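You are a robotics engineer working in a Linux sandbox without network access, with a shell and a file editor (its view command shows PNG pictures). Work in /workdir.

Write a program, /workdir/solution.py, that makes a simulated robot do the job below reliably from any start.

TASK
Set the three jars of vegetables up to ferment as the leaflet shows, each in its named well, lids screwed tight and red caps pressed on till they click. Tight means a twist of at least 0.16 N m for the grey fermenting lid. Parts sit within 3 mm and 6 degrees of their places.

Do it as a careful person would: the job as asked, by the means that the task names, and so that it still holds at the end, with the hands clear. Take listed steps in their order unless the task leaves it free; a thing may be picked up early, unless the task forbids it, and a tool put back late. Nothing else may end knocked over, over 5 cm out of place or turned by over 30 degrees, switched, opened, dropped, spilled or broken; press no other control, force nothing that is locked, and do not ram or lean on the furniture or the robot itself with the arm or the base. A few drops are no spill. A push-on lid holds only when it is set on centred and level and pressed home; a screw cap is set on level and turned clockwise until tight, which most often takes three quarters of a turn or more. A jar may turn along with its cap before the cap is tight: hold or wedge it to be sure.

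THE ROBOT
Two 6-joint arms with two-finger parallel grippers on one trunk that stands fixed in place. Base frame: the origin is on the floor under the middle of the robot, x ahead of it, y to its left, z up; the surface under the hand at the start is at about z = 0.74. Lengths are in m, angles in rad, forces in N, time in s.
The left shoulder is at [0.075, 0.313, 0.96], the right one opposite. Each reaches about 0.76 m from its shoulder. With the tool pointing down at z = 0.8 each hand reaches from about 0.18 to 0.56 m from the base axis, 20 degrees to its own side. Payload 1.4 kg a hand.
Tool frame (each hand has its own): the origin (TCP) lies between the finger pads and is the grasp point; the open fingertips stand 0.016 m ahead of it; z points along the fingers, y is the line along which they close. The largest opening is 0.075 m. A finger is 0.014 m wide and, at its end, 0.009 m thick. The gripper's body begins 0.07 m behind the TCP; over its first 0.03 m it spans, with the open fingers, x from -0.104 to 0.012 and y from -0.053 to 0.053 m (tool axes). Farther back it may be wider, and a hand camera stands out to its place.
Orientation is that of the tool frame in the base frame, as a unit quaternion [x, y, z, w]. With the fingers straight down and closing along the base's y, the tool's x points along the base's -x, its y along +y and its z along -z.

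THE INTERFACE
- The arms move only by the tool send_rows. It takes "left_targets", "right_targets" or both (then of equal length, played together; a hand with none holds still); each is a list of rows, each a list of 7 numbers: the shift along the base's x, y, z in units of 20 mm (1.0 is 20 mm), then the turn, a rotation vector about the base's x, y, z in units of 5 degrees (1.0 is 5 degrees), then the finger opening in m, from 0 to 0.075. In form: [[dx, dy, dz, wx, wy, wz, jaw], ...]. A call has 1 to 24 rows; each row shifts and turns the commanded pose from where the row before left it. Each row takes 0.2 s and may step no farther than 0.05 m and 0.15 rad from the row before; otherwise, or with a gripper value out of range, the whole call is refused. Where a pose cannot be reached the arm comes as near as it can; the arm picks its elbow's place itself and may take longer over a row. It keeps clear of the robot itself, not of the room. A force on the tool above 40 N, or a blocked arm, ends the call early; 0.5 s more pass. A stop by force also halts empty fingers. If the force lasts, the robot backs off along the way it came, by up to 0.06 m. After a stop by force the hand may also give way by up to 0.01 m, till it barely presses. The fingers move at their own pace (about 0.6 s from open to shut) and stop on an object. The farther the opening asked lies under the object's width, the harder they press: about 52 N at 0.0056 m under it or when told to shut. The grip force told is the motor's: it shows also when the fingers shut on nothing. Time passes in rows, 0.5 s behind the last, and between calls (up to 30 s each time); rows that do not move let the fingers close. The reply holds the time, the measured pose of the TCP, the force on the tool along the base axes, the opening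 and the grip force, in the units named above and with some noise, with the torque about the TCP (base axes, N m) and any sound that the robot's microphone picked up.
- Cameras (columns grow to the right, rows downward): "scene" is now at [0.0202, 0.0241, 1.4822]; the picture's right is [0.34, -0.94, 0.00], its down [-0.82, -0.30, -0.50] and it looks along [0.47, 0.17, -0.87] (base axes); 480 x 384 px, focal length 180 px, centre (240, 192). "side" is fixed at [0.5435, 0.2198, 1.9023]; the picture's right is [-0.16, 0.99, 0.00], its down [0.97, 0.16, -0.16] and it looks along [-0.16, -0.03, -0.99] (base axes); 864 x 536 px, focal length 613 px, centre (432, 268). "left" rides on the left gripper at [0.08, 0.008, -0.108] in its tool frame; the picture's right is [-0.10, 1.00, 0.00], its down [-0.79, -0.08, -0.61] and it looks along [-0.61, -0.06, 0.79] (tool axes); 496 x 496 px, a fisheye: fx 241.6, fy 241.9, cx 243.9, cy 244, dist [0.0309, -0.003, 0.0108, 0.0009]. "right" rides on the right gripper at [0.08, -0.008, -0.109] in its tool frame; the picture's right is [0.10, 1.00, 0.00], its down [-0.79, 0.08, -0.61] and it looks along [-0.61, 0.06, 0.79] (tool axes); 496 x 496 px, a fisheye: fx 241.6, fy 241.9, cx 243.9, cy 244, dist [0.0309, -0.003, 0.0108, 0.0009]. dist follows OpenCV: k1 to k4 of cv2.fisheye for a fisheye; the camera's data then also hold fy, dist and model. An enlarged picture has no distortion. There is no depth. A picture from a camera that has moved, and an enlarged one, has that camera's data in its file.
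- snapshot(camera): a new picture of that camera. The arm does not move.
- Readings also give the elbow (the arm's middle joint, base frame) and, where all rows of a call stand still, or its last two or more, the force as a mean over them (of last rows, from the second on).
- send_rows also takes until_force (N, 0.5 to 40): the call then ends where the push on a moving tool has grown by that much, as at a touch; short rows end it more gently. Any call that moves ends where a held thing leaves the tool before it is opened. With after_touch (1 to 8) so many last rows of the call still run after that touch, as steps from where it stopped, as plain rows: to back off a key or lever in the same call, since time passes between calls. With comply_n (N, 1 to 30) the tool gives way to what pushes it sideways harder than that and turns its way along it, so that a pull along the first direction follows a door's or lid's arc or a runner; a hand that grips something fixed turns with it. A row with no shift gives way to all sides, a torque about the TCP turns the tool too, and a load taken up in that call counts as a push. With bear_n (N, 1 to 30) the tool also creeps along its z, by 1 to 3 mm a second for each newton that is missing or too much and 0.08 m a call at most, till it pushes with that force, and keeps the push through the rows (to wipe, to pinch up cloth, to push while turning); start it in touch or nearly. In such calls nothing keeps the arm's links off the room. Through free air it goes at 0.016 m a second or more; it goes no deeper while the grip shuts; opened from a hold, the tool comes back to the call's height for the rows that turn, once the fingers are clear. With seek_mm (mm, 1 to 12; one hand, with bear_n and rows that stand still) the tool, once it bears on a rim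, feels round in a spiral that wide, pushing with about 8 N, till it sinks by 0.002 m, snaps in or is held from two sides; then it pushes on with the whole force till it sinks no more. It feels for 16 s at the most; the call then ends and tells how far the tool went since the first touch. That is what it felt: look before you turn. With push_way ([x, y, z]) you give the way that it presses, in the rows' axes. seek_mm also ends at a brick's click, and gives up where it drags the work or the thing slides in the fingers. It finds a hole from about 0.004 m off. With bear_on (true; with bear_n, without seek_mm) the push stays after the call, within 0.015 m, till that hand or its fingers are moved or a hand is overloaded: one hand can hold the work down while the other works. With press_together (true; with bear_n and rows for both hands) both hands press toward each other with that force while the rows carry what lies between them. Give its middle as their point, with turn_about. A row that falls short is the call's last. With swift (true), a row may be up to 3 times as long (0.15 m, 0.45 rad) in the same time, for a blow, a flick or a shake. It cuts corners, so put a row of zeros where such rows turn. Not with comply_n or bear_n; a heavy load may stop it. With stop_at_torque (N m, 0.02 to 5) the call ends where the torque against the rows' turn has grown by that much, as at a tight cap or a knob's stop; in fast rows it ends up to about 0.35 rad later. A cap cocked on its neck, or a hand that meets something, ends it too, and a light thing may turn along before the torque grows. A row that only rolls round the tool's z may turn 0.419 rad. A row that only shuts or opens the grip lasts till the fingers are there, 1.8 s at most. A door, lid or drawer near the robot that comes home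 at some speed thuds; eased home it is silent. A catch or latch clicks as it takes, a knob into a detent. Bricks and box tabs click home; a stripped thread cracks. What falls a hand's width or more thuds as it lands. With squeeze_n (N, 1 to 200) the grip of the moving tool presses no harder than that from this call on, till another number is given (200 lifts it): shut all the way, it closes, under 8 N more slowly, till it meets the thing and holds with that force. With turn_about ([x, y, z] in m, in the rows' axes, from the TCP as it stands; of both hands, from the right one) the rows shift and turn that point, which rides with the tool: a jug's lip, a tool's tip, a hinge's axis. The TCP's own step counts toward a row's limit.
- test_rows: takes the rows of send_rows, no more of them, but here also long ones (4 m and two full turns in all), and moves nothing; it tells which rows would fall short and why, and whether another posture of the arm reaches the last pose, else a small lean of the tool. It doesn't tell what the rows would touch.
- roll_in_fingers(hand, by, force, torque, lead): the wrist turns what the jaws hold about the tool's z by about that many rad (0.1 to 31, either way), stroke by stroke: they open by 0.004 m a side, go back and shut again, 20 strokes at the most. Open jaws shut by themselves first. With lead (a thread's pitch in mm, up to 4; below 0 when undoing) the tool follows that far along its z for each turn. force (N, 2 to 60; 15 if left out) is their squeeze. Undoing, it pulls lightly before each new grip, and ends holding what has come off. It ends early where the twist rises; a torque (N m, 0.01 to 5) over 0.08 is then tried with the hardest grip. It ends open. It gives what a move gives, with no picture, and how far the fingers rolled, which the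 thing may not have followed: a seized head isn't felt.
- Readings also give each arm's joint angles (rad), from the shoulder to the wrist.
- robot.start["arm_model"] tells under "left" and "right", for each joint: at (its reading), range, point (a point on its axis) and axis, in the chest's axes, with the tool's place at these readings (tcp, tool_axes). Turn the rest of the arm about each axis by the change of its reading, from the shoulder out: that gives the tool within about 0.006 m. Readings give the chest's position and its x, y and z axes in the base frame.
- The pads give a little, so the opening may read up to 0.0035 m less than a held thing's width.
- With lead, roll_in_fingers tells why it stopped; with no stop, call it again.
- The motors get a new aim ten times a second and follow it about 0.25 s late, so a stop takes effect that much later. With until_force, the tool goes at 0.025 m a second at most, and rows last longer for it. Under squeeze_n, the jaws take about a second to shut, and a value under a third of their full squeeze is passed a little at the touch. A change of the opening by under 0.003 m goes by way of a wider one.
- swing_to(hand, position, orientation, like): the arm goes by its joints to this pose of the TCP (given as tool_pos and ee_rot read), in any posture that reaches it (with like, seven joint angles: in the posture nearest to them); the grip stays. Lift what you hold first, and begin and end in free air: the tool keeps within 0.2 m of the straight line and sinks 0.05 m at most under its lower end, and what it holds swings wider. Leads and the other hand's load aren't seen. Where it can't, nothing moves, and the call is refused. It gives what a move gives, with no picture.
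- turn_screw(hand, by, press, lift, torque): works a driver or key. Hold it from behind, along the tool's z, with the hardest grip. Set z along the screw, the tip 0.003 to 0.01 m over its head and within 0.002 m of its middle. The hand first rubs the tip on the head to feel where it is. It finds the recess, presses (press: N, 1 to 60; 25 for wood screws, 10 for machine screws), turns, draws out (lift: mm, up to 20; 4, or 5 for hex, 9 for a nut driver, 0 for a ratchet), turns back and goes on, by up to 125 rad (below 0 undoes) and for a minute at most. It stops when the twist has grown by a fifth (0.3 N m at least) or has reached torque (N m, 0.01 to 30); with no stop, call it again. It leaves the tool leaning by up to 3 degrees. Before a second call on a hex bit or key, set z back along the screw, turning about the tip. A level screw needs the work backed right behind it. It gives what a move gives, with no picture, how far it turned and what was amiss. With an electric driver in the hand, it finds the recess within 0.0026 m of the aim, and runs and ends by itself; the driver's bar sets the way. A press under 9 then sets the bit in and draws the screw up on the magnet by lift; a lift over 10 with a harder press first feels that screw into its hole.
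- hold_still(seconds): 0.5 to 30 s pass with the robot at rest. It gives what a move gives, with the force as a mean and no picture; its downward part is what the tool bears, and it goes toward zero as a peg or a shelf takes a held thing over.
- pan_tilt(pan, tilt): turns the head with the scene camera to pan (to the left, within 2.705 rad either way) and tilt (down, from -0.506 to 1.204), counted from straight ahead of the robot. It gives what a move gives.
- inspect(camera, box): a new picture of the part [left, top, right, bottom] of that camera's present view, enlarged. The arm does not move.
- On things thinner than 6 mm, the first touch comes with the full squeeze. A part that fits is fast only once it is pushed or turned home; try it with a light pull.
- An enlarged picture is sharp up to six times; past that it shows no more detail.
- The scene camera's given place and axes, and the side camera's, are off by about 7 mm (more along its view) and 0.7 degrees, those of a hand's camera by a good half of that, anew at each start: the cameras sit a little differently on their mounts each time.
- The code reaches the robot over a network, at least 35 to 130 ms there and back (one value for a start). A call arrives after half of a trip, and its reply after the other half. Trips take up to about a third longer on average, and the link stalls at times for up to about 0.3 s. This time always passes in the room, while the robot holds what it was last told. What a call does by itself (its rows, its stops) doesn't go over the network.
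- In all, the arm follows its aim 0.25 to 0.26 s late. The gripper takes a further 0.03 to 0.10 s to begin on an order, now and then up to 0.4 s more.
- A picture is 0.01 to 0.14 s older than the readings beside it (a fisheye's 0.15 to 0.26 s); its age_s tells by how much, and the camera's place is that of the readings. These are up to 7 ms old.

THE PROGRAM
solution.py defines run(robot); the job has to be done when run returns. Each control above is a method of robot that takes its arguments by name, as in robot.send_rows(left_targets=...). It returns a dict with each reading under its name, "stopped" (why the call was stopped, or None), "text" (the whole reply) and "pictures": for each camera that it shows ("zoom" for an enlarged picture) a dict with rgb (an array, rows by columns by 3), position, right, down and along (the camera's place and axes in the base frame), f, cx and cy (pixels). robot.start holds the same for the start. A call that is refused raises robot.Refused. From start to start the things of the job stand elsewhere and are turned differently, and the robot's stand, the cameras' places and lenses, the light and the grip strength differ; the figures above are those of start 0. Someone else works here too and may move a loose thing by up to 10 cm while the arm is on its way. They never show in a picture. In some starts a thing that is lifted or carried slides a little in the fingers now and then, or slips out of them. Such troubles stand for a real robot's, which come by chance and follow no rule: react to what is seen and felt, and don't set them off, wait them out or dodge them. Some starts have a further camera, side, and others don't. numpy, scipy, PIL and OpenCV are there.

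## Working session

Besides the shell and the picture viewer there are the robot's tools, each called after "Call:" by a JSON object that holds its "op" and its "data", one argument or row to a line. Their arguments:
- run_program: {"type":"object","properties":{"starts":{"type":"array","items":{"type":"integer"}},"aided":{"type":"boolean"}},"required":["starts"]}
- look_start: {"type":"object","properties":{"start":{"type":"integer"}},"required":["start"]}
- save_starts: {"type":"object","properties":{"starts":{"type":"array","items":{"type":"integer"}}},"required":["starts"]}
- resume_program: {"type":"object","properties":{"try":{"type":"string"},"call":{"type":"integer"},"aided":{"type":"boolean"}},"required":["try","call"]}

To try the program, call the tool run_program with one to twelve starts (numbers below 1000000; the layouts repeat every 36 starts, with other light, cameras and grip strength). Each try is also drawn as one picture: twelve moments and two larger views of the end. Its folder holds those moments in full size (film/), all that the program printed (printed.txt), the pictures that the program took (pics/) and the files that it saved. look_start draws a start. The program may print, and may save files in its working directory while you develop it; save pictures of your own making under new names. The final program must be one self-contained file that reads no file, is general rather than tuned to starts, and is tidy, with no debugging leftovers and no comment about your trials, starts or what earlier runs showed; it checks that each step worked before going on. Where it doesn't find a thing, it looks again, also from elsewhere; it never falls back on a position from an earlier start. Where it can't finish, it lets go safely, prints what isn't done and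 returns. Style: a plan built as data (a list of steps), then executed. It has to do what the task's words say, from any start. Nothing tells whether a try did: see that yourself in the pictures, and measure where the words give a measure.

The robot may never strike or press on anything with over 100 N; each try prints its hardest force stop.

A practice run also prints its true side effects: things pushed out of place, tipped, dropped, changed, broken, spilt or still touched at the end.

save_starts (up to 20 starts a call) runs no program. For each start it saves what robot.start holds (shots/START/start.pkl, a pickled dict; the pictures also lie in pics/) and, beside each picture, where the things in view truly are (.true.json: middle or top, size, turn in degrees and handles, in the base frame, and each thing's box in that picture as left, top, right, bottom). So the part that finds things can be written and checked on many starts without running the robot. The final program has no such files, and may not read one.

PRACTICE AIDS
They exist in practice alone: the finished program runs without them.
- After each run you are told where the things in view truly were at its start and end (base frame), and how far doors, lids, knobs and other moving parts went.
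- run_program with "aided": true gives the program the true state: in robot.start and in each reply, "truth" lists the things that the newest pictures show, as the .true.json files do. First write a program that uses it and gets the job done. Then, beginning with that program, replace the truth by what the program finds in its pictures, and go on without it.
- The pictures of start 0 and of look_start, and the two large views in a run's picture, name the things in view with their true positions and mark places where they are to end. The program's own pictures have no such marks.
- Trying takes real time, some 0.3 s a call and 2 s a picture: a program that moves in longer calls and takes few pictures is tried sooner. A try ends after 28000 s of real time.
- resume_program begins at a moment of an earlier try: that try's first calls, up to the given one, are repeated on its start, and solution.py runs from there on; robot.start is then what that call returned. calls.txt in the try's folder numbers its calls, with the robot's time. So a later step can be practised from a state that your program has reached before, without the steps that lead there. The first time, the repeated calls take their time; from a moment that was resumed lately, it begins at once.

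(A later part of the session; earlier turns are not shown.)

```bash
cd /workdir/dev; cat src/20_view.py; cat rp.py
```

```text
# ---------------------------------------------------------------------------- pictures

def sample(image, pixels):
    """An image's values at pixels (..., 2), which may lie between and outside its own."""
    flat = pixels.reshape(-1, 2).astype(np.float32)
    padded = np.pad(flat, ((0, -len(flat) % 1024 + 1024 * (len(flat) == 0)), (0, 0))).reshape(-1, 1024, 2)
    values = cv2.remap(image, padded, None, cv2.INTER_LINEAR, borderMode=cv2.BORDER_REPLICATE)
    return values.reshape((-1,) + image.shape[2:])[:len(flat)].reshape(pixels.shape[:-1] + image.shape[2:])


class View:
    """One picture with its lens; points are given in the camera's frame."""

    def __init__(self, picture):
        self.focal = np.array([picture["f"], picture.get("fy", picture["f"])], float)
        self.centre = np.array([picture["cx"], picture["cy"]], float) - 0.5
        self.fisheye = picture["dist"] if picture.get("model") == "fisheye" else None
        axes = np.array([picture["right"], picture["down"], picture["along"]], float).T
        self.told = pose(picture["position"], turn(rotvec_of(axes)))
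        self.image = cv2.GaussianBlur(np.asarray(picture["rgb"], np.float32), (0, 0), 0.7)
        self.size = np.array(self.image.shape[1::-1])
        self.open = np.zeros(self.image.shape[:2], np.uint8)
        self.open[4:-4, 4:-4] = 255
        if self.fisheye is not None:
            self.open &= cv2.circle(0 * self.open, tuple(int(c) for c in self.centre), int(1.08 * self.focal[0]), 255, -1)
        light = np.log(self.image + 6)
        self.tone = np.dstack([light[..., 0] - light[..., 1], light[..., 2] - light[..., 1], light[..., 1]])
        across, down = (cv2.Sobel(self.image, -1, *way) / 8 for way in ((1, 0), (0, 1)))
        xx, xy, yy = (across * across).sum(2), (across * down).sum(2), (down * down).sum(2)
        self.grain = max(float(np.percentile(np.sqrt(xx + yy), 25)), 0.5)
        self.lines = np.dstack([xx - yy, 2 * xy]) / (xx + yy + (3 * self.grain) ** 2)[..., None]
        self.blurred = {}

    def project(self, points):
        x, y, z = points[..., 0], points[..., 1], points[..., 2]
        if self.fisheye is None:
            scale = 1 / np.maximum(z, 1e-3)
        else:
            radius = np.sqrt(x * x + y * y) + 1e-12
            angle = np.arctan2(radius, z)
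            scale = angle * np.polyval([*self.fisheye[::-1], 1], angle * angle) / radius
        return np.stack([x * scale * self.focal[0] + self.centre[0], y * scale * self.focal[1] + self.centre[1]], -1)

    def rays(self, pixels):
        """Lines of sight of a picture without distortion."""
        flat = (pixels - self.centre) / self.focal
        return np.concatenate([flat, np.ones(flat.shape[:-1] + (1,))], -1)

    def shows(self, points):
        return (sample(self.open, self.project(points)) > 250) & (points[..., 2] > 0.02)

    def silhouette(self, corners):
        """Mask of what the hull of these corners takes up in the picture."""
        pairs = np.array(list(itertools.combinations(corners, 2)))
        points = np.linspace(pairs[:, 0], pairs[:, 1], 9).reshape(-1, 3)
        pixels = self.project(points[points[:, 2] > 0.01]).clip(-3000, 3000).round().astype(np.int32)
        mask = np.zeros_like(self.open)
        return cv2.fillConvexPoly(mask, cv2.convexHull(pixels), 1) > 0 if len(pixels) else mask > 0

    def only(self, mask):
        """A copy that has no lines outside the mask."""
        rest = copy.copy(self)
        rest.lines, rest.blurred = self.lines * cv2.erode(mask.astype(np.uint8), np.ones((5, 5)))[..., None], {}
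        return rest

    def trace(self, frames, rows):
        """Where outline rows fall for these poses in the camera's frame: points, pixels, normals."""
        points = carry(frames, rows[:, :3])
        pixels = self.project(points)
        x, y = np.moveaxis(self.project(carry(frames, rows[:, :3] + 1e-4 * rows[:, 3:])) - pixels, -1, 0)
        length = np.sqrt(x * x + y * y) + 1e-12
        return points, pixels, np.stack([-y / length, x / length], -1)

    def flow(self, frame, points):
        """How the pixels of a frame's points move with a twist of that frame: (n, 2, 6)."""
        seen = carry(frame, points)
        pixels = self.project(seen)
        shift = np.stack([self.project(seen + 1e-6 * axis) - pixels for axis in frame[:3, :3].T], -1) / 1e-6
        return np.concatenate([shift, np.cross(points[:, None], shift)], -1)

    def support(self, pixels, normals, blur):
        """How well lines of the picture run along these points, from -1 to 1."""
        blur = round(float(blur), 1)
        if blur not in self.blurred:
            self.blurred[blur] = cv2.GaussianBlur(self.lines, (0, 0), blur)
        lines = sample(self.blurred[blur], pixels)
        x, y = normals[..., 0], normals[..., 1]
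        return lines[..., 0] * (x * x - y * y) + lines[..., 1] * 2 * x * y

    def edges(self, pixels, normals, reach):
        """Offset along each normal to the likeliest edge near by, and the trust in it."""
        steps = span(1.5 * reach + 1.5, 0.5)
        aside = normals[:, None, None, ::-1] * [-1, 1] * np.array([-1, 0, 1])[:, None]
        probes = pixels[:, None, None] + steps[:, None, None] * normals[:, None, None] + aside
        strip = sample(self.image, probes)
        slope = norm((strip[:, 2:] - strip[:, :-2]).mean(2), axis=2)
        before, here, after, steps = slope[:, :-2], slope[:, 1:-1], slope[:, 2:], steps[2:-2]
        square = (here ** 2 - 0.7 * ((strip[:, 2:-2, 2] - strip[:, 2:-2, 0]) ** 2).sum(2)).clip(0)
        merit = square ** 0.25 * np.exp(-0.5 * (steps / reach) ** 2) * (here >= before) * (here > after)
        best = np.arange(len(pixels)), merit.argmax(1)
        between = (before - after)[best] / ((before - 2 * here + after)[best] - 1e-9)
        strength = square[best] * (merit[best] > 0)
        return steps[best[1]] + 0.25 * between.clip(-1, 1), strength / (strength + (3 * self.grain) ** 2)


def fit_outline(view, frame, draw, twist, prior, reaches):
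    """Twist of a frame that lays its outline on the picture's edges.

    draw(frame) gives the outline's rows. Returns the twist, what the picture alone tells of
    it (an information matrix and vector), the share of the outline that fits, and its points.
    """
    firmness = np.linalg.inv(prior + 1e-12 * np.eye(6))
    for reach in reaches:
        moved = frame @ nudge(twist)
        rows = draw(moved)
        if len(rows) < 10:
            return twist, np.zeros((6, 6)), np.zeros(6), 0.0, rows[:, :3]
        _, pixels, normals = view.trace(moved, rows)
        offsets, trust = view.edges(pixels, normals, reach)
        slopes = np.einsum("ni,nij->nj", normals, view.flow(moved, rows[:, :3]))
        offsets = offsets + slopes @ twist
        for _ in range(4):
            misses = offsets - slopes @ twist
            weights = trust / (1 + (misses / (0.5 * reach + 0.3)) ** 2) ** 2 / (0.5 * reach + 0.3) ** 2
            information, pull = slopes.T @ (weights[:, None] * slopes), slopes.T @ (weights * offsets)
            twist = np.linalg.solve(information + firmness, pull)
    return twist, information, pull, float((trust * (abs(misses) < 1.1)).mean()), rows[:, :3]


def search_outline(view, frame, rows, prior):
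    """The twist, among those that the prior allows, whose outline the picture supports best."""
    rows = rows[::max(len(rows) // 120, 1)]
    flow = view.flow(frame, rows[:, :3]).reshape(-1, 6)
    root = np.linalg.cholesky(prior + 1e-12 * np.eye(6))
    _, pixels_per_sigma, ways = np.linalg.svd(flow @ root / np.sqrt(len(rows)), full_matrices=False)
    _, pixels, normals = view.trace(frame, rows)
    best, halves = np.zeros(4), 3.5 * pixels_per_sigma[:4]
    ways = root @ ways[:4].T / pixels_per_sigma[:4]
    while halves.max() > 2.5:
        step = 1.5
        while np.prod(2 * np.ceil(halves / step) * (halves > step) + 1) > 5000:
            step *= 1.2
        tries = best + grid(*[span(half * (half > step), step) for half in halves])
        if halves.max() > 20:
            _, moved, turned = view.trace(frame @ nudge(tries @ ways.T), rows)
        else:
            _, pixels, turned = view.trace(frame @ nudge(ways @ best), rows)
            moved = pixels + ((tries - best) @ ways.T @ flow.T).reshape(len(tries), -1, 2)
        score = view.support(moved, turned, 0.6 * step).mean(1)
        best = tries[(score * np.exp(-0.015 * ((tries / pixels_per_sigma[:4]) ** 2).sum(1))).argmax()]
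        halves = np.minimum(halves, 1.5 * step)
    return ways @ best


"""offline: load sources + harness, replay a run from a checkpoint"""
import glob,os,json,pickle,types
os.environ.setdefault('OMP_NUM_THREADS','1')
for _f in [os.environ['CODE']] if 'CODE' in os.environ else sorted(glob.glob('/workdir/dev/src/*.py'))+['/workdir/dev/harness.py']: exec(compile(open(_f).read(),_f,'exec'))
from montage import montage
WRITE_OV=False
class Refused(Exception): pass
class End(BaseException): pass
def rundir(r): return glob.glob(f'/workdir/runs/{r}')[0] if not r.startswith('/') else r
def replies(run):
    out={};f=open(rundir(run)+'/replies.pkl','rb')
    while True:
        try: n,name,k,d=pickle.load(f)
        except EOFError: return out
        out[n]=name,k,d
def picfiles(run,R=None):
    R=R or replies(run);fs=sorted((f for f in glob.glob(rundir(run)+'/pics/*.png') if '/000_' not in f),key=lambda f:int(f.split('/')[-1].split('_')[0]))
    ns=[n for n in R if R[n][0] in('snapshot','inspect')];assert len(fs)==len(ns),(len(fs),len(ns));return dict(zip(ns,fs))
class Replay:
    Refused=Refused
    def __init__(s,run,n=0,until=10**9): s.run=rundir(run);s.start=pickle.load(open(s.run+'/start.pkl','rb'));s.R=replies(run);s.n=n;s.until=until;s.files=picfiles(run,s.R)
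    def reply(s,n):
        name,k,d=s.R[n];d=dict(d);d['pictures']={c:dict(p,rgb=cv2.imread(s.files[n])[:,:,::-1].copy()) for c,p in d['pictures'].items() if name in('snapshot','inspect')};return d
    def __getattr__(s,name):
        if name.startswith('__'): raise AttributeError(name)
        def f(**k):
            if s.n>=s.until or s.n+1 not in s.R: raise End('end')
            if s.R[s.n+1][0]!=name: raise End(f'diverged at {s.n+1}: {name} vs {s.R[s.n+1][0]}')
            s.n+=1;return s.reply(s.n)
        return f
def checkpoints(run): return sorted(int(f[-8:-4]) for f in glob.glob(rundir(run)+'/ck_*.pkl'))
def restore(run,n,until=10**9):
    return undump(f'{rundir(run)}/ck_{n:04d}.pkl',Counter(Replay(run,n,until),n))
def replay(run,until,frm=None,quiet=False):
    """worker just before call until+1"""
    global LOG
    n=max(c for c in checkpoints(run) if c<=(until-1 if frm is None else frm));W,plan=restore(run,n,until);old=LOG
    if quiet: LOG=open(os.devnull,'w')
    try:
        while step:=W.next_step(plan): W.attempt(step)
    except End as e:
        if str(e)!='end': print(e)
    LOG=old;return W
_restore=restore
def restore(*a,**k):
    W,plan=_restore(*a,**k)
    for t in W.sight.things:
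        t.shape=SHAPES[t.kind]
        if not hasattr(t,'strayed'): t.strayed=not t.known and bool(t.last_seen.any())
    W.sight.mirages=[m for m in W.sight.mirages if not isinstance(m[0],str)]
    return W,plan
```

```bash
cd /workdir/dev; sed -n 1,110p ../runs/041_start413/log.txt | cut -c1-220; cat harness.py | head -120
```

```text
STEP look round  try 0 call 0 cpu 1 wall 0
  drv 1 l n16 at[99.3 619.8 1018.8] miss[-0.7 -0.2 -1.2] F[1.1 -1.7 -1.6] Tz -0.02 w 75.4  
  drv 2 r n23 at[97.2 -620.1 1019.9] miss[-2.8 -0.1 -0.1] F[-0.4 -0.1 -0.5] Tz -0.04 w 74.9  
  look 6  
  FOUND leaflet [650.4 238.3 872.6] lean 0 [0.0 -0.0 1.0] share 0.92 None
  FOUND stand [399.1 290.6 754.0] lean 0 [-0.0 -0.0 1.0] share 0.95 None
  FOUND rack [585.0 -57.7 748.5] lean 0 [-0.0 0.0 1.0] share 1.00 None
  look 13 rac:0.98[-2.9 0.3 3.8] 
  look 13 lea:1.00[-4.3 3.9 -0.0] sta:0.91 wel:0.98 wel:1.00 wel:0.99 
  look 13 sta:0.96 wel:0.99 
  look 13 lea:0.98[3.3 -0.7 -0.6] rac:0.99[-3.0 0.3 4.1] 
  look 13 lea:0.88 sta:0.99 rac:1.00 
  look 13 lea:1.00 
  FOUND jar [424.7 692.6 792.4] lean 0 [-0.0 0.0 1.0] share 0.73 None
  FOUND jar [539.9 467.0 792.4] lean 0 [-0.0 0.0 1.0] share 0.86 None
  FOUND jar [701.3 546.4 792.4] lean 0 [-0.0 0.0 1.0] share 0.84 None
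  FOUND cap [338.0 -155.1 746.0] lean 0 [0.0 0.0 1.0] share 0.98 None
  FOUND cap [666.4 -93.6 746.0] lean 0 [0.0 0.0 1.0] share 0.97 None
  FOUND cap [490.8 70.8 746.0] lean 0 [0.0 0.0 1.0] share 0.95 None
  FOUND float [420.9 -249.7 755.0] lean 0 [0.0 0.0 1.0] share 1.00 None
  FOUND float [561.6 -259.5 755.0] lean 0 [0.0 0.0 1.0] share 1.00 None
  FOUND float [342.5 108.8 755.0] lean 0 [-0.0 0.0 1.0] share 0.99 None
  FOUND weight [530.6 685.5 754.6] lean 0 [-0.0 0.0 1.0] share 0.91 None
  FOUND weight [583.2 571.8 754.6] lean 0 [0.0 -0.0 1.0] share 0.88 None
  FOUND weight [385.9 575.3 754.6] lean 0 [-0.0 -0.0 1.0] share 0.82 None
  FOUND lid [534.8 250.4 753.9] lean 0 [-0.0 0.0 1.0] share 0.97 None
  FOUND lid [535.3 363.3 753.9] lean 0 [0.0 0.0 1.0] share 0.95 None
  FOUND lid [530.7 161.0 753.9] lean 0 [-0.0 0.0 1.0] share 0.94 None
  FOUND airlock [483.7 -249.7 774.0] lean 0 [0.0 0.0 1.0] share 0.86 None
  FOUND airlock [331.7 16.1 774.0] lean 0 [0.0 0.0 1.0] share 0.85 None
  FOUND airlock [512.0 -135.1 774.0] lean 0 [0.0 0.0 1.0] share 0.78 None
  SURVEY missing []
STEP make room  try 0 call 13 cpu 7 wall 29
STEP jar for the kraut  try 0 call 13 cpu 12 wall 40
PICK jar left at[425.5 694.0 792.4] cost 0.11 tilt 25 short 0.0 place False
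  drv 14 l n21 at[362.0 209.9 953.0] miss[1.2 0.2 1.0] F[1.9 0.3 0.0] Tz -0.01 w 75.4  
  look 16 sta:0.95 flo:0.99 lid:0.83 lid:0.88 cap:0.99 lid:0.79 wel:1.00 wel:1.00 wel:0.99 jar:0.75 air:0.72 
  drv 18 l n27 at[408.3 675.7 978.9] miss[0.1 -1.1 0.0] F[0.4 0.7 2.5] Tz -0.02 w 75.4  
  look 19 wei:0.85 wei:0.83 wei:0.82 jar:0.65 jar:0.84 jar:0.56 
  drv 20 l n8 at[422.5 693.7 879.3] miss[0.5 0.3 0.3] F[0.2 0.2 0.9] Tz -0.02 w 75.4  
  look 21 wei:0.88 wei:0.89 wei:0.90 jar:0.69 jar:0.76 
  look 22 jar:0.85[-0.3 -0.5 0.8] 
  drv 23 l n10 at[421.8 692.3 813.7] miss[-0.1 -0.9 -0.4] F[-0.3 0.6 0.8] Tz -0.02 w 75.4  
  look 24 jar:0.90[-0.9 0.4 0.2] 
  drv 25 l n1 at[421.3 693.2 813.0] miss[-0.6 0.1 1.0] F[-0.2 -0.3 0.7] Tz -0.02 w 75.4  
  grip 26 (0.0,) -> 57.1 f 58.4 moved[0.3 -0.1 -0.1]
  drv 27 l n5 at[420.1 690.3 832.5] miss[-1.4 -2.8 -5.5] F[-0.1 -0.2 -3.9] Tz -0.01 w 57.1  
  drv 28 l n23 at[379.5 392.3 866.6] miss[-0.5 -1.4 0.8] F[2.3 0.7 -2.8] Tz -0.01 w 57.1  
  look 29 sta:0.94 wei:0.82 lid:0.86 lid:0.91 wei:0.74 jar:0.77 wel:0.92 wel:1.00 wel:0.99 
  look 30 wel:0.90[-0.5 0.5 0.2] jar:0.77[-0.3 -0.0 0.3] 
  drv 31 l n6 at[380.5 394.9 844.2] miss[-0.2 0.9 -0.5] F[0.5 -1.7 -1.1] Tz 0.04 w 57.1  
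  look 32 wel:0.90[-1.2 1.8 -0.2] jar:0.79[-0.1 -0.0 0.2] 
  drv 33 l n3 at[382.4 395.5 833.4] miss[-0.9 1.0 -0.2] F[-2.5 -0.9 -3.2] Tz 0.02 w 57.1 p0  foot 760.6 true []
  drv 34 l n8 at[379.9 394.4 823.8] miss[-0.8 0.2 0.9] F[-0.5 0.6 -0.4] Tz -0.00 w 57.1 p0  foot 751.0 true []
  drv 35 l n3 at[379.3 394.9 823.4] miss[-0.6 0.5 -0.4] F[0.9 1.0 2.6] Tz -0.04 w 57.1 p2  foot 750.6 true []
  drv 36 l n3 at[379.2 394.4 822.9] miss[-0.7 0.0 -0.9] F[0.0 0.2 5.2] Tz -0.02 w 57.1 p4  foot 750.1 true []
  drv 37 l n1 at[379.7 395.0 823.7] miss[0.5 0.6 0.8] F[-0.3 -0.3 0.8] Tz -0.01 w 57.1 p0  foot 750.9 true []
  look 38 wel:0.86[-0.4 0.0 0.9] jar:0.76[-0.3 -0.0 0.2] 
  grip 39 (0.0723,) -> 72.1 f 0.0 moved[1.7 0.5 -0.5]
  drv 40 l n13 at[385.5 396.2 902.7] miss[3.7 0.6 2.2] F[-0.9 0.5 -2.4] Tz 0.01 w 72.1  
  look 41 wel:0.85[0.6 -0.6 -0.6] jar:0.81[-1.2 0.1 1.2] 
STEP jar for the beet  try 0 call 41 cpu 17 wall 112
PICK jar left at[539.4 469.4 792.5] cost 0.01 tilt 15 short 0.0 place False
  drv 42 l n23 at[537.0 469.9 881.2] miss[0.5 1.2 1.1] F[-3.9 -1.6 -0.3] Tz -0.03 w 74.9  
  look 43 lid:0.98 wei:0.80 lid:0.89 wei:0.77 jar:0.70 jar:0.84 
  look 44 jar:0.77[0.0 0.3 0.6] 
  drv 45 l n10 at[537.4 468.9 814.3] miss[1.4 0.5 -0.5] F[-4.1 -0.3 -0.2] Tz -0.04 w 74.9  
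  look 46 jar:0.74[0.9 0.1 -0.1] 
  drv 47 l n1 at[536.2 468.3 813.3] miss[-0.1 -0.1 0.6] F[0.2 0.0 1.1] Tz -0.01 w 74.9  
  grip 48 (0.0,) -> 56.7 f 57.8 moved[0.2 0.1 -0.4]
  drv 49 l n5 at[534.0 467.0 834.3] miss[-2.5 -1.5 -3.7] F[0.4 -0.2 -3.6] Tz 0.02 w 56.7  
  drv 50 l n22 at[414.1 294.2 872.3] miss[20.0 -1.7 6.9] F[2.9 -0.6 7.2] Tz 0.05 w 49.6  
TROUBLE Hindered('the left arm did not get where it should') at ['fit:2406', 'go_over:2000', 'travel:1360', 'drive:1343']
PRINT jar for the beet: the left arm did not get where it should
STEP jar for the beet (recover) try 1 call 50 cpu 19 wall 135
  grip 51 (0.0,) -> 49.6 f 55.8 moved[0.2 -0.1 -0.1]
  drv 52 l n8 at[395.3 295.8 908.9] miss[-19.0 1.6 -8.7] F[1.0 0.3 -3.9] Tz 0.03 w 49.6  
STEP jar for the beet  try 1 call 52 cpu 19 wall 139
  drv 53 l n6 at[395.3 295.6 933.6] miss[-0.0 -0.2 -0.3] F[1.1 0.8 -4.3] Tz -0.02 w 49.6  
  look 55 jar:none 
TROUBLE Moved('the jar has slid in the fingers') at ['fit:2401']
PRINT jar for the beet: the jar has slid in the fingers
STEP jar for the beet  try 2 call 55 cpu 20 wall 147
  drv 56 l n6 at[395.4 295.1 959.0] miss[0.0 0.2 -0.1] F[0.9 0.8 -4.1] Tz -0.02 w 49.6  
  drv 57 l n23 at[366.9 701.1 840.4] miss[13.6 3.2 7.8] F[-0.4 -2.8 4.9] Tz 0.11 w 49.9  
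  look 58 wei:0.83[-2.6 1.9 -2.8] wei:0.82 wei:0.95 jar:0.79 
  look 59 jar:none 
  look 61 jar:none 
  drv 62 l n6 at[347.1 702.7 813.3] miss[-6.3 4.9 -3.3] F[0.6 0.5 -1.3] Tz 0.05 w 49.5  
  drv 63 l n3 at[347.7 695.9 813.0] miss[-5.7 -1.9 -4.0] F[-0.2 -0.4 -4.1] Tz -0.01 w 49.5  
  drv 64 l n3 at[353.8 697.8 817.0] miss[-1.0 0.5 -0.0] F[-2.7 -4.3 -2.5] Tz -0.04 w 49.5  
  drv 65 l n2 at[352.1 697.3 811.9] miss[-2.0 -0.8 -0.0] F[-1.9 -2.7 -1.0] Tz -0.01 w 49.5 p0  foot 739.0 true []
  grip 66 (0.0706,) -> 70.5 f 0.2 moved[-1.0 0.6 0.1]
   TEXT 67 heard: crash
  drv 67 l n10 at[347.6 695.7 877.9] miss[-3.2 -2.5 -0.9] F[0.1 1.1 -1.3] Tz -0.00 w 70.5  
  look 68 jar:MISS 
  LOSE jar [350.9 699.7 792.5]
PRINT jar for the beet: the jar does not stay where it was set
STEP jar for the beet (recover) try 3 call 68 cpu 23 wall 181
  drv 69 l n10 at[347.0 697.0 924.6] miss[-0.6 0.6 1.5] F[-3.0 -4.1 -1.8] Tz 0.04 w 70.5  
  drv 70 l n20 at[100.7 614.9 1015.3] miss[-1.2 1.3 2.2] F[0.1 3.0 1.3] Tz -0.02 w 70.5  
  look 72 lea:1.00[-4.6 -0.0 4.8] sta:0.95[0.4 -1.0 -0.4] rac:1.00[-0.9 0.2 1.5] 
  look 78 rac:0.98[-2.4 0.1 3.4] cap:1.00 cap:0.97 cap:1.00 flo:1.00 flo:1.00 air:0.77 air:0.83 air:0.86 
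  look 78 lea:1.00 sta:0.87 wel:0.87 wel:1.00 wel:0.99 jar:0.70 cap:0.95 flo:0.99 wei:0.81 lid:0.91 lid:0.97[5.0 -15.5 -0.5] lid:0.94 air:0.79 
  look 78 sta:0.88 wel:0.85 jar:0.69 jar:0.76 wei:0.84 wei:0.82 wei:0.92 
  look 78 lea:0.98[3.6 -1.5 -0.1] rac:0.99 cap:0.90 cap:1.00 flo:1.00 air:0.78 air:0.88 
  look 78 lea:0.87 sta:0.99 rac:1.00 jar:0.86 lid:0.95 lid:0.94 lid:0.95 
  look 78 lea:1.00 jar:0.84 wei:0.89 wei:0.96 lid:0.93 
  SURVEY missing ['jar']
  drv 79 l n15 at[375.6 653.7 920.9] miss[-0.6 -1.3 -0.3] F[-2.5 -3.5 0.2] Tz 0.00 w 74.4  


# ======================= dev harness
import os,sys,time,traceback,pickle
np.set_printoptions(precision=4,suppress=True,linewidth=170)
LOG=sys.stdout;DATA=None;T0=time.time();WRITE_OV=True
def log(*a): LOG.write(' '.join(map(str,a))+'\n')
def f1(v,k=1e3): return '['+' '.join('%.1f'%(x*k) for x in np.ravel(v))+']'
def canvas(v,scale=1,gamma=1): return cv2.resize((255*(v.image[:,:,::-1]/255)**gamma).astype(np.uint8),None,fx=scale,fy=scale,interpolation=cv2.INTER_CUBIC)
def dots(im,px,scale=1,col=(0,255,0),r=.8):
    for x,y in (px+.5)*scale-.5:
        if abs(x)<5000 and abs(y)<5000: cv2.circle(im,(int(x*16),int(y*16)),int(16*r),col,-1,cv2.LINE_AA,4)
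    return im
class Counter:
    def __init__(s,robot,n=0): s.robot=robot;s.start=robot.start;s.Refused=robot.Refused;s.n=n;s.truth={};s.last=None
    def __getattr__(s,n):
        if n.startswith('__'): raise AttributeError(n)
        def f(**k):
            r=getattr(s.robot,n)(**k);s.n+=1;s.last=r
            if r.get('truth') and r.get('pictures'): s.truth=r['truth']
            if DATA:
                d=dict(r);d['pictures']={c:{a:b for a,b in p.items() if a!='rgb'} for c,p in r.get('pictures',{}).items()}
                pickle.dump((s.n,n,k,d),DATA);DATA.flush()
            for line in r.get('text','').split('\n'):
                if any(w in line.lower() for w in('sound','click','thud','crack','heard','stopped','short','reach','left the')): log('   TEXT',s.n,line[:300])
            return r
        return f
OWN={}
class Pick(pickle.Pickler):
    def persistent_id(s,o):
        if isinstance(o,Counter): return 'robot'
        if isinstance(o,type) and o.__module__==Counter.__module__ and o.__name__ in globals(): return 'cls '+o.__name__
    def reducer_override(s,o):
        if isinstance(o,View): return (object.__new__,(View,),{k:v for k,v in o.__dict__.items() if k in('focal','centre','fisheye','told','size')})
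        if type(o).__module__==Counter.__module__ and isinstance(o,Exception): return (type(o),(str(o),))
        return NotImplemented
def dump(o,f): Pick(open(f,'wb')).dump(o)
def undump(f,robot):
    u=pickle.Unpickler(open(f,'rb'));u.persistent_load=lambda i:robot if i=='robot' else globals()[i[4:]];return u.load()
def overlay(S,look,scale=1,only=None):
    im=canvas(look.view,scale,.8);m=cv2.resize(look.view.open,None,fx=scale,fy=scale)<128;im[m]=im[m]*.75;P=S.placed()
    for t,F in P:
        if (only and t not in only) or t.kind in('rack','leaflet') and only: continue
        r=S.visible_outline(look,t.shape,F,[e for e in P if e[0] is not t])[0]
        if len(r): dots(im,look.view.project(look.local(carry(F,r[::2,:3]))),scale,r=.6)
    return im
def wrap(cls,name):
    def deco(f):
        old=getattr(cls,name);setattr(cls,name,lambda s,*a,**k:f(old,s,*a,**k))
    return deco
NOTE=[]
@wrap(Sight,'absorb')
def _(old,s,look,seen,slopes,fit,*a):
    NOTE.append(fit);return old(s,look,seen,slopes,fit,*a)
def true_of(s,t):
    c=[x for x in (s.robot.truth or []) if x['name'].split()[-1]==t.kind and norm(np.array(x['centre'])-t.middle)<.03]
    return min(c,key=lambda x:norm(np.array(x['centre'])-t.middle)) if c else None
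@wrap(Sight,'observe')
def _(old,s,look,things):
    out=[];m=s.measure
    def meas(look,t,placed):
        NOTE.clear();v=m(look,t,placed)
        if v is not None:
            e=f'{t.kind[:3]}:'+('MISS' if not v else '%.2f'%NOTE[-1].share)
            if v and (len(things)<5 or norm(NOTE[-1].twist[:3])>.003): e+=f1(t.frame[:3,:3]@NOTE[-1].twist[:3])
            out.append(e)
        elif len(things)<5: out.append(f'{t.kind[:3]}:none')
        return v
    s.measure=meas
    try: v=old(s,look,things)
    finally: del s.measure
    tr=''
    if len(things)<5:
        for t in things:
            x=t.is_known() and true_of(s,t)
            if x: tr+=f" {t.kind[:3]}{'*' if t.in_hand() else ''}-true{f1(t.middle-x['centre'])} lean {lean(t.frame)/DEG:.1f}/{x['tilt']}"
    log(f'  look {s.robot.n}',' '.join(out),tr)
    if WRITE_OV: cv2.imwrite(f'ov/{s.robot.n:04d}.jpg',overlay(s,look,1,things if len(things)<5 else None))
    return v
@wrap(Sight,'lose')
def _(old,s,t):
    if t.known: log('  LOSE',t.kind,f1(t.middle))
    return old(s,t)
@wrap(Sight,'adopt')
def _(old,s,look,t):
    old(s,look,t);x=true_of(s,t);log('  FOUND',t.kind,f1(t.middle),'lean %.0f'%(lean(t.frame)/DEG),f1(t.frame[:3,2],1),'share %.2f'%NOTE[-1].share,x and f1(t.middle-x['centre']))
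@wrap(Sight,'survey')
def _(old,s):
    old(s);log('  SURVEY missing',[t.kind for t in s.things if not t.known])
@wrap(Arm,'drive')
def _(old,s,path,free=True,press=0.):
    try: old(s,path,free,press)
    finally:
        T=chain(s.side,np.array([path[-1],s.joints]))[2];r=s.reply;h=''
        if s.held and not free:
            x=tru_(s.robot,s.held);h=f' foot {s.held.frame[2,3]*1e3:.1f} true {x}'
            if s.held.kind=='lid': h+=' jar %s'%(tru_(s.robot,s.held,'jar',.08),)
        log(f"  drv {s.robot.n} {s.side[0]} n{len(path)} at{f1(s.frame[:3,3])} miss{f1((T[1]-T[0])[:3,3])} F{f1(r[s.side+'_wrist_force'],1)} Tz {s.felt()[1][2]:.2f} w {s.opening*1e3:.1f}",'' if free else f'p{np.max(press):.0f}',h)
def tru_(robot,thing,kind=None,d=.03):
    c=[x for x in (robot.last or {}).get('truth') or [] if x['name'].split()[-1]==(kind or thing.kind) and norm(np.array(x['centre'])-thing.middle)<d]
    c.sort(key=lambda x:norm(np.array(x['centre'])-thing.middle))
    return c and ' '.join('%.0f'%v for v in (*np.array(c[0]['centre'])*1e3,c[0]['yaw'],c[0]['tilt']))
@wrap(Arm,'grip')
def _(old,s,*a,**k):
    p=s.frame;r=old(s,*a,**k);log(f"  grip {s.robot.n} {a} -> {s.opening*1e3:.1f} f {s.reply[s.side+'_finger_force']} moved{f1((s.frame-p)[:3,3])}");return r
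@wrap(Worker,'pick')
def _(old,s,m):
    z=m.grasp[:3,2];log(f'PICK {m.thing.kind} {m.arm.side} at{f1(m.thing.middle)} cost {m.cost:.2f} tilt {np.arccos(-z[2])/DEG:.0f} short {m.part.short} place {m.place is not None and (f1(m.place[:3,3]),f1(m.place[:3,2],1))}');return old(s,m)
@wrap(Worker,'attempt')
def _(old,s,step):
    if DATA: dump((s,PLAN),f'ck_{s.robot.n:04d}.pkl')
    log(f"STEP {step} {'(recover)' if s.trouble else ''} try {step.tries} call {s.robot.n} cpu {time.process_time():.0f} wall {time.time()-T0:.0f}")
    return old(s,step)
for _n in('fit','recover','look_round','make_room'):
    @wrap(Worker,_n)
    def _(old,s,*a):
        try: return old(s,*a)
        except Exception as e:
            log('TROUBLE',repr(e),'at',[f'{f.name}:{f.lineno}' for f in traceback.extract_tb(e.__traceback__) if f.name not in('_','<lambda>')])
            if not isinstance(e,Trouble): log(traceback.format_exc())
```

```bash
cd /workdir/dev; cat src/50_arm.py
```

```text
# ---------------------------------------------------------------------------- moving

WIDE_OPEN = 0.075
GRASP_POINT = np.array([0.0, 0.0, 0.011])


class Arm(ArmModel):
    """Drives one arm, leading each joint by as much as friction and weight hold it back."""

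    FRICTION = np.array([0.07, 0.25, 0.1, 0.45, 0.45, 0.45]) * DEG
    STIFFNESS = np.array([300.0, 290.0, 290.0, 12.0, 12.0, 8.0])
    SAG_CHANGE = np.r_[np.array([0.08, 0.15, 0.15, 0.3, 0.25, 0.2]) * DEG, spreads(0.7, 0.7, 0.04, 0.04)]
    AFTER_STOP = np.r_[np.zeros(6), spreads(8, 8, 3, 3)]    # how ill the commanded pose is known then
    JITTER = 0.8 * MM

    def __init__(self, robot, belief, side):
        super().__init__(belief, side, robot.start)
        self.robot, self.reply = robot, robot.start
        self.aim = self.read_tool(robot.start)
        self.sag, self.sag_cov = np.zeros(12), 4 * np.diag(self.SAG_CHANGE ** 2)
        self.jaw, self.held, self.part = WIDE_OPEN, None, None
        self.aim_lost = self.parked = self.clicked = False

    def send(self, aims, press=0.0):
        """Sends the commanded pose through these poses, which press so hard."""
        for first in range(0, len(aims), 24):
            poses = np.concatenate([[self.aim], aims[first:first + 24]])
            turns = rotvec_of(poses[1:, :3, :3] @ np.swapaxes(poses[:-1, :3, :3], 1, 2))
            rows = np.c_[np.diff(poses[:, :3, 3], axis=0) / 0.02, turns / (5 * DEG), np.full(len(turns), self.jaw)]
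            self.reply = self.robot.send_rows(**{self.side + "_targets": rows.round(7).tolist()})
            self.aim, self.opening = poses[-1], self.reply[self.side + "_grip_width"]
            self.follow(self.read_tool(self.reply))
            self.clicked |= any(sound in self.reply["text"].lower() for sound in ("click", "snap"))
            if self.reply["stopped"] or "out of reach" in self.reply["text"]:
                strain = self.straining(self.joints, 0.0 if self.reply["stopped"] else press)
                self.aim, self.aim_lost = self.aim_for(self.joints + strain), True
                raise Hindered(f"the {self.side} arm was stopped: {self.reply['stopped'] or 'out of reach'}")

    def aim_for(self, joints):
        """The pose to command for these joints: they sag, and the tool as a whole stays a little off."""
        joints = np.clip(joints + self.sag[:6], JOINT_LOW - JOINT_SPARE, JOINT_HIGH + JOINT_SPARE)
        return pose(self.sag[6:9]) @ chain(self.side, joints)[2] @ pose(axes=turn(self.sag[9:]))

    def grip(self, jaw):
        self.jaw = float(jaw)
        self.send([self.aim])
        self.sag_cov += np.diag(self.SAG_CHANGE ** 2) / 2

    def slopes(self, joints, point):
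        """How a point of the tool moves, and the tool turns, with each joint: (..., joint, 6)."""
        points, axes, tool = chain(self.side, joints)
        return np.concatenate([np.cross(axes, (tool @ [*point, 1])[..., None, :3] - points), axes], -1)

    def straining(self, joints, press):
        """How far the joints must be led for the hand to press straight down with this force."""
        return -np.asarray(press)[..., None] * self.slopes(joints + self.bent(joints), GRASP_POINT)[..., 2] / self.STIFFNESS

    def paced(self, corners, pace):
        """Joints row by row along these corners, starting and ending gently."""
        corners = np.array([self.joints, *corners])
        fine = np.concatenate([np.linspace(a, b, 12, endpoint=False) for a, b in zip(corners, corners[1:])] + [corners[-1:]])
        shifts = norm(np.diff(chain(self.side, fine)[2][:, :3, 3], axis=0), axis=1)
        rows = np.r_[0, np.cumsum(np.maximum(shifts / pace, abs(np.diff(fine, axis=0)).sum(1) / min(5 * pace, 0.13)))]
        count = int(np.ceil(rows[-1] + 1.5))
        weights = np.minimum(np.minimum(0.45 * np.arange(1, count + 1), 0.25 * np.arange(count, 0, -1) ** 1.3), 1.0)
        while weights.sum() < rows[-1]:
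            weights = np.insert(weights, len(weights) // 2, 1.0)
        marks = np.cumsum(weights) / weights.sum() * rows[-1]
        return np.stack([np.interp(marks, rows, column) for column in fine.T], 1)

    def drive(self, path, free=True, press=0.0):
        """Plays joints row by row, pressing straight down with this force (one, or one for each row).

        In free air, what is left over corrects the later commands.
        """
        path = np.clip(path, JOINT_LOW - JOINT_SPARE / 2, JOINT_HIGH + JOINT_SPARE / 2)
        start, resting, sense, commands = self.joints, self.joints, np.zeros(6), []
        for joints in path:
            ahead = joints - resting
            moves = (abs(ahead) > 0.25 * self.FRICTION) | (ahead * sense > 1e-5)
            sense, resting = np.where(moves, np.sign(ahead), sense), np.where(moves, joints, resting)
            commands.append(resting + self.FRICTION * sense)
        commands = np.array(commands) + self.straining(path, press)
        aimed = solve_joints(self.side, pose(-self.sag[6:9]) @ self.aim @ pose(axes=turn(-self.sag[9:]))) - self.sag[:6]
        ramp = np.linspace(aimed, commands[0], int(abs(commands[0] - aimed).sum() / 0.14) + 2)[1:]
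        self.parked = False
        self.send(self.aim_for(np.r_[ramp, commands[1:], commands[-1:]]), np.mean(press))
        if free and norm((chain(self.side, path[-1])[2] - chain(self.side, self.joints)[2])[:3, 3]) > 0.02 + 0.03 * self.aim_lost:
            if norm(self.felt()[0]) < 10:
                self.aim, self.aim_lost = self.aim_for(self.joints), True
            raise Hindered(f"the {self.side} arm did not get where it should")
        if free and self.aim_lost:
            self.aim, self.aim_lost = self.aim_for(self.joints + self.FRICTION * sense), False
            self.sag_cov += np.diag(self.AFTER_STOP ** 2)
        elif free:
            self.learn_sag(resting - self.joints, sense != 0, norm(resting - start))

    def learn_sag(self, miss, moved, way):
        per_shift, per_turn = np.split(np.linalg.pinv(self.slopes(self.joints, np.zeros(3)).T), 2, axis=1)
        slopes = np.c_[np.eye(6), per_shift, per_turn @ self.aim[:3, :3]]
        noise = per_shift @ per_shift.T * self.JITTER ** 2 + np.diag((0.4 * self.FRICTION + ~moved) ** 2)
        self.sag_cov += np.diag(self.SAG_CHANGE ** 2) * min(0.03 + way, 1.0)
        gain = self.sag_cov @ slopes.T @ np.linalg.inv(slopes @ self.sag_cov @ slopes.T + noise)
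        self.sag += gain @ miss.clip(-0.03, 0.03)
        self.sag_cov -= gain @ slopes @ self.sag_cov

    def travel(self, corners, pace=0.04):
        self.drive(self.paced(corners, pace))

    def line_to(self, tool):
        """Joints along the straight way to a true tool pose."""
        here = self.frame
        shares = np.linspace(0, 1, 5)[1:, None]
        axes = turn(shares * rotvec_of(tool[:3, :3] @ here[:3, :3].T)) @ here[:3, :3]
        corners = self.joints_for(pose(here[:3, 3] + shares * (tool - here)[:3, 3], axes))
        if joint_room(corners).min() < -0.08:
            raise Hindered(f"the {self.side} arm does not reach")
        return corners

    def glide(self, tool, pace=0.012, free=True):
        """Moves straight to a true tool pose."""
        self.drive(self.paced(self.line_to(tool), pace), free)

    def rise(self, height):
        """Lifts the hand straight up, as far as it reaches."""
        tools = raised(self.frame, np.linspace(height, 0, 8, endpoint=False))
        able = joint_room(self.joints_for(tools)) > -0.03
        if able.any():
            self.glide(tools[able.argmax()])

    def shift(self, way, point, free=True):
        """Shifts a point of the tool a little with the stiff joints alone; the wrist stays put."""
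        slopes = self.slopes(self.joints + self.bent(self.joints), point)[:3, :3]
        step = np.linalg.solve(slopes @ slopes.T + 0.015 ** 2 * np.eye(3), slopes @ way)
        shares = np.linspace(0, 1, int(norm(way) / 0.004) + 2)[1:, None]
        self.drive(self.joints + shares * np.r_[step, 0, 0, 0], free)

    def settle(self, tool, point, within):
        """Corrects until a point of the tool is where this pose would have it; gives what is left."""
        if norm(rotvec_of(tool[:3, :3] @ self.frame[:3, :3].T)) > 1.2 * DEG:
            self.glide(tool)
        for _ in range(3):
            miss = carry(tool - self.frame, point)
            if norm(miss * [1, 1, 0.6]) < within:
                break
            self.shift(miss, point)
        return norm(carry(tool - self.frame, point))

    def bear(self, force, joints):
        """Presses straight down from these joints, at which the hand just touches."""
        self.drive([joints] * 3, False, np.linspace(force / 2, force, 3))

    def rest(self):
        """Takes the strain off a hand whose load touches something."""
        for _ in range(3):
            self.drive([self.joints], False)
            if norm(self.felt()[0]) < 6:
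                break

    def felt(self):
        """The force on the tool and the torque about its grasp point."""
        force = np.array(self.reply[self.side + "_wrist_force"])
        return force, self.reply[self.side + "_torque"] - np.cross(self.frame[:3, :3] @ GRASP_POINT, force)

    def doubt(self, joints, thing):
        """How far off the tool may be at these joints, against a thing."""
        return np.sqrt(np.trace(self.belief.spread(relative(self.locate(joints), thing.locate())[1][:3])))
```

```bash
cd /workdir/dev; cat z1.py | head -30; python z1.py m.png 3 0.8 041:413:43,46,54,55,58,59 
```

```text
from rp import *
import sys
out=sys.argv[1];fs=[];lab=[];C={}
for a in sys.argv[4:]:
    r,s,ns=a.split(':');run=f'{r}_start{s}'
    if run not in C: C[run]=picfiles(run)
    for n in ns.split(','):
        ov=n.endswith('o');n=int(n.rstrip('o'));fs.append(rundir(run)+f'/ov/{n:04d}.jpg' if ov else C[run][min(C[run],key=lambda k:abs(k-n))]);lab.append(f'{s}:{n}')
montage(fs,out,int(sys.argv[2]),float(sys.argv[3]),lab)
```

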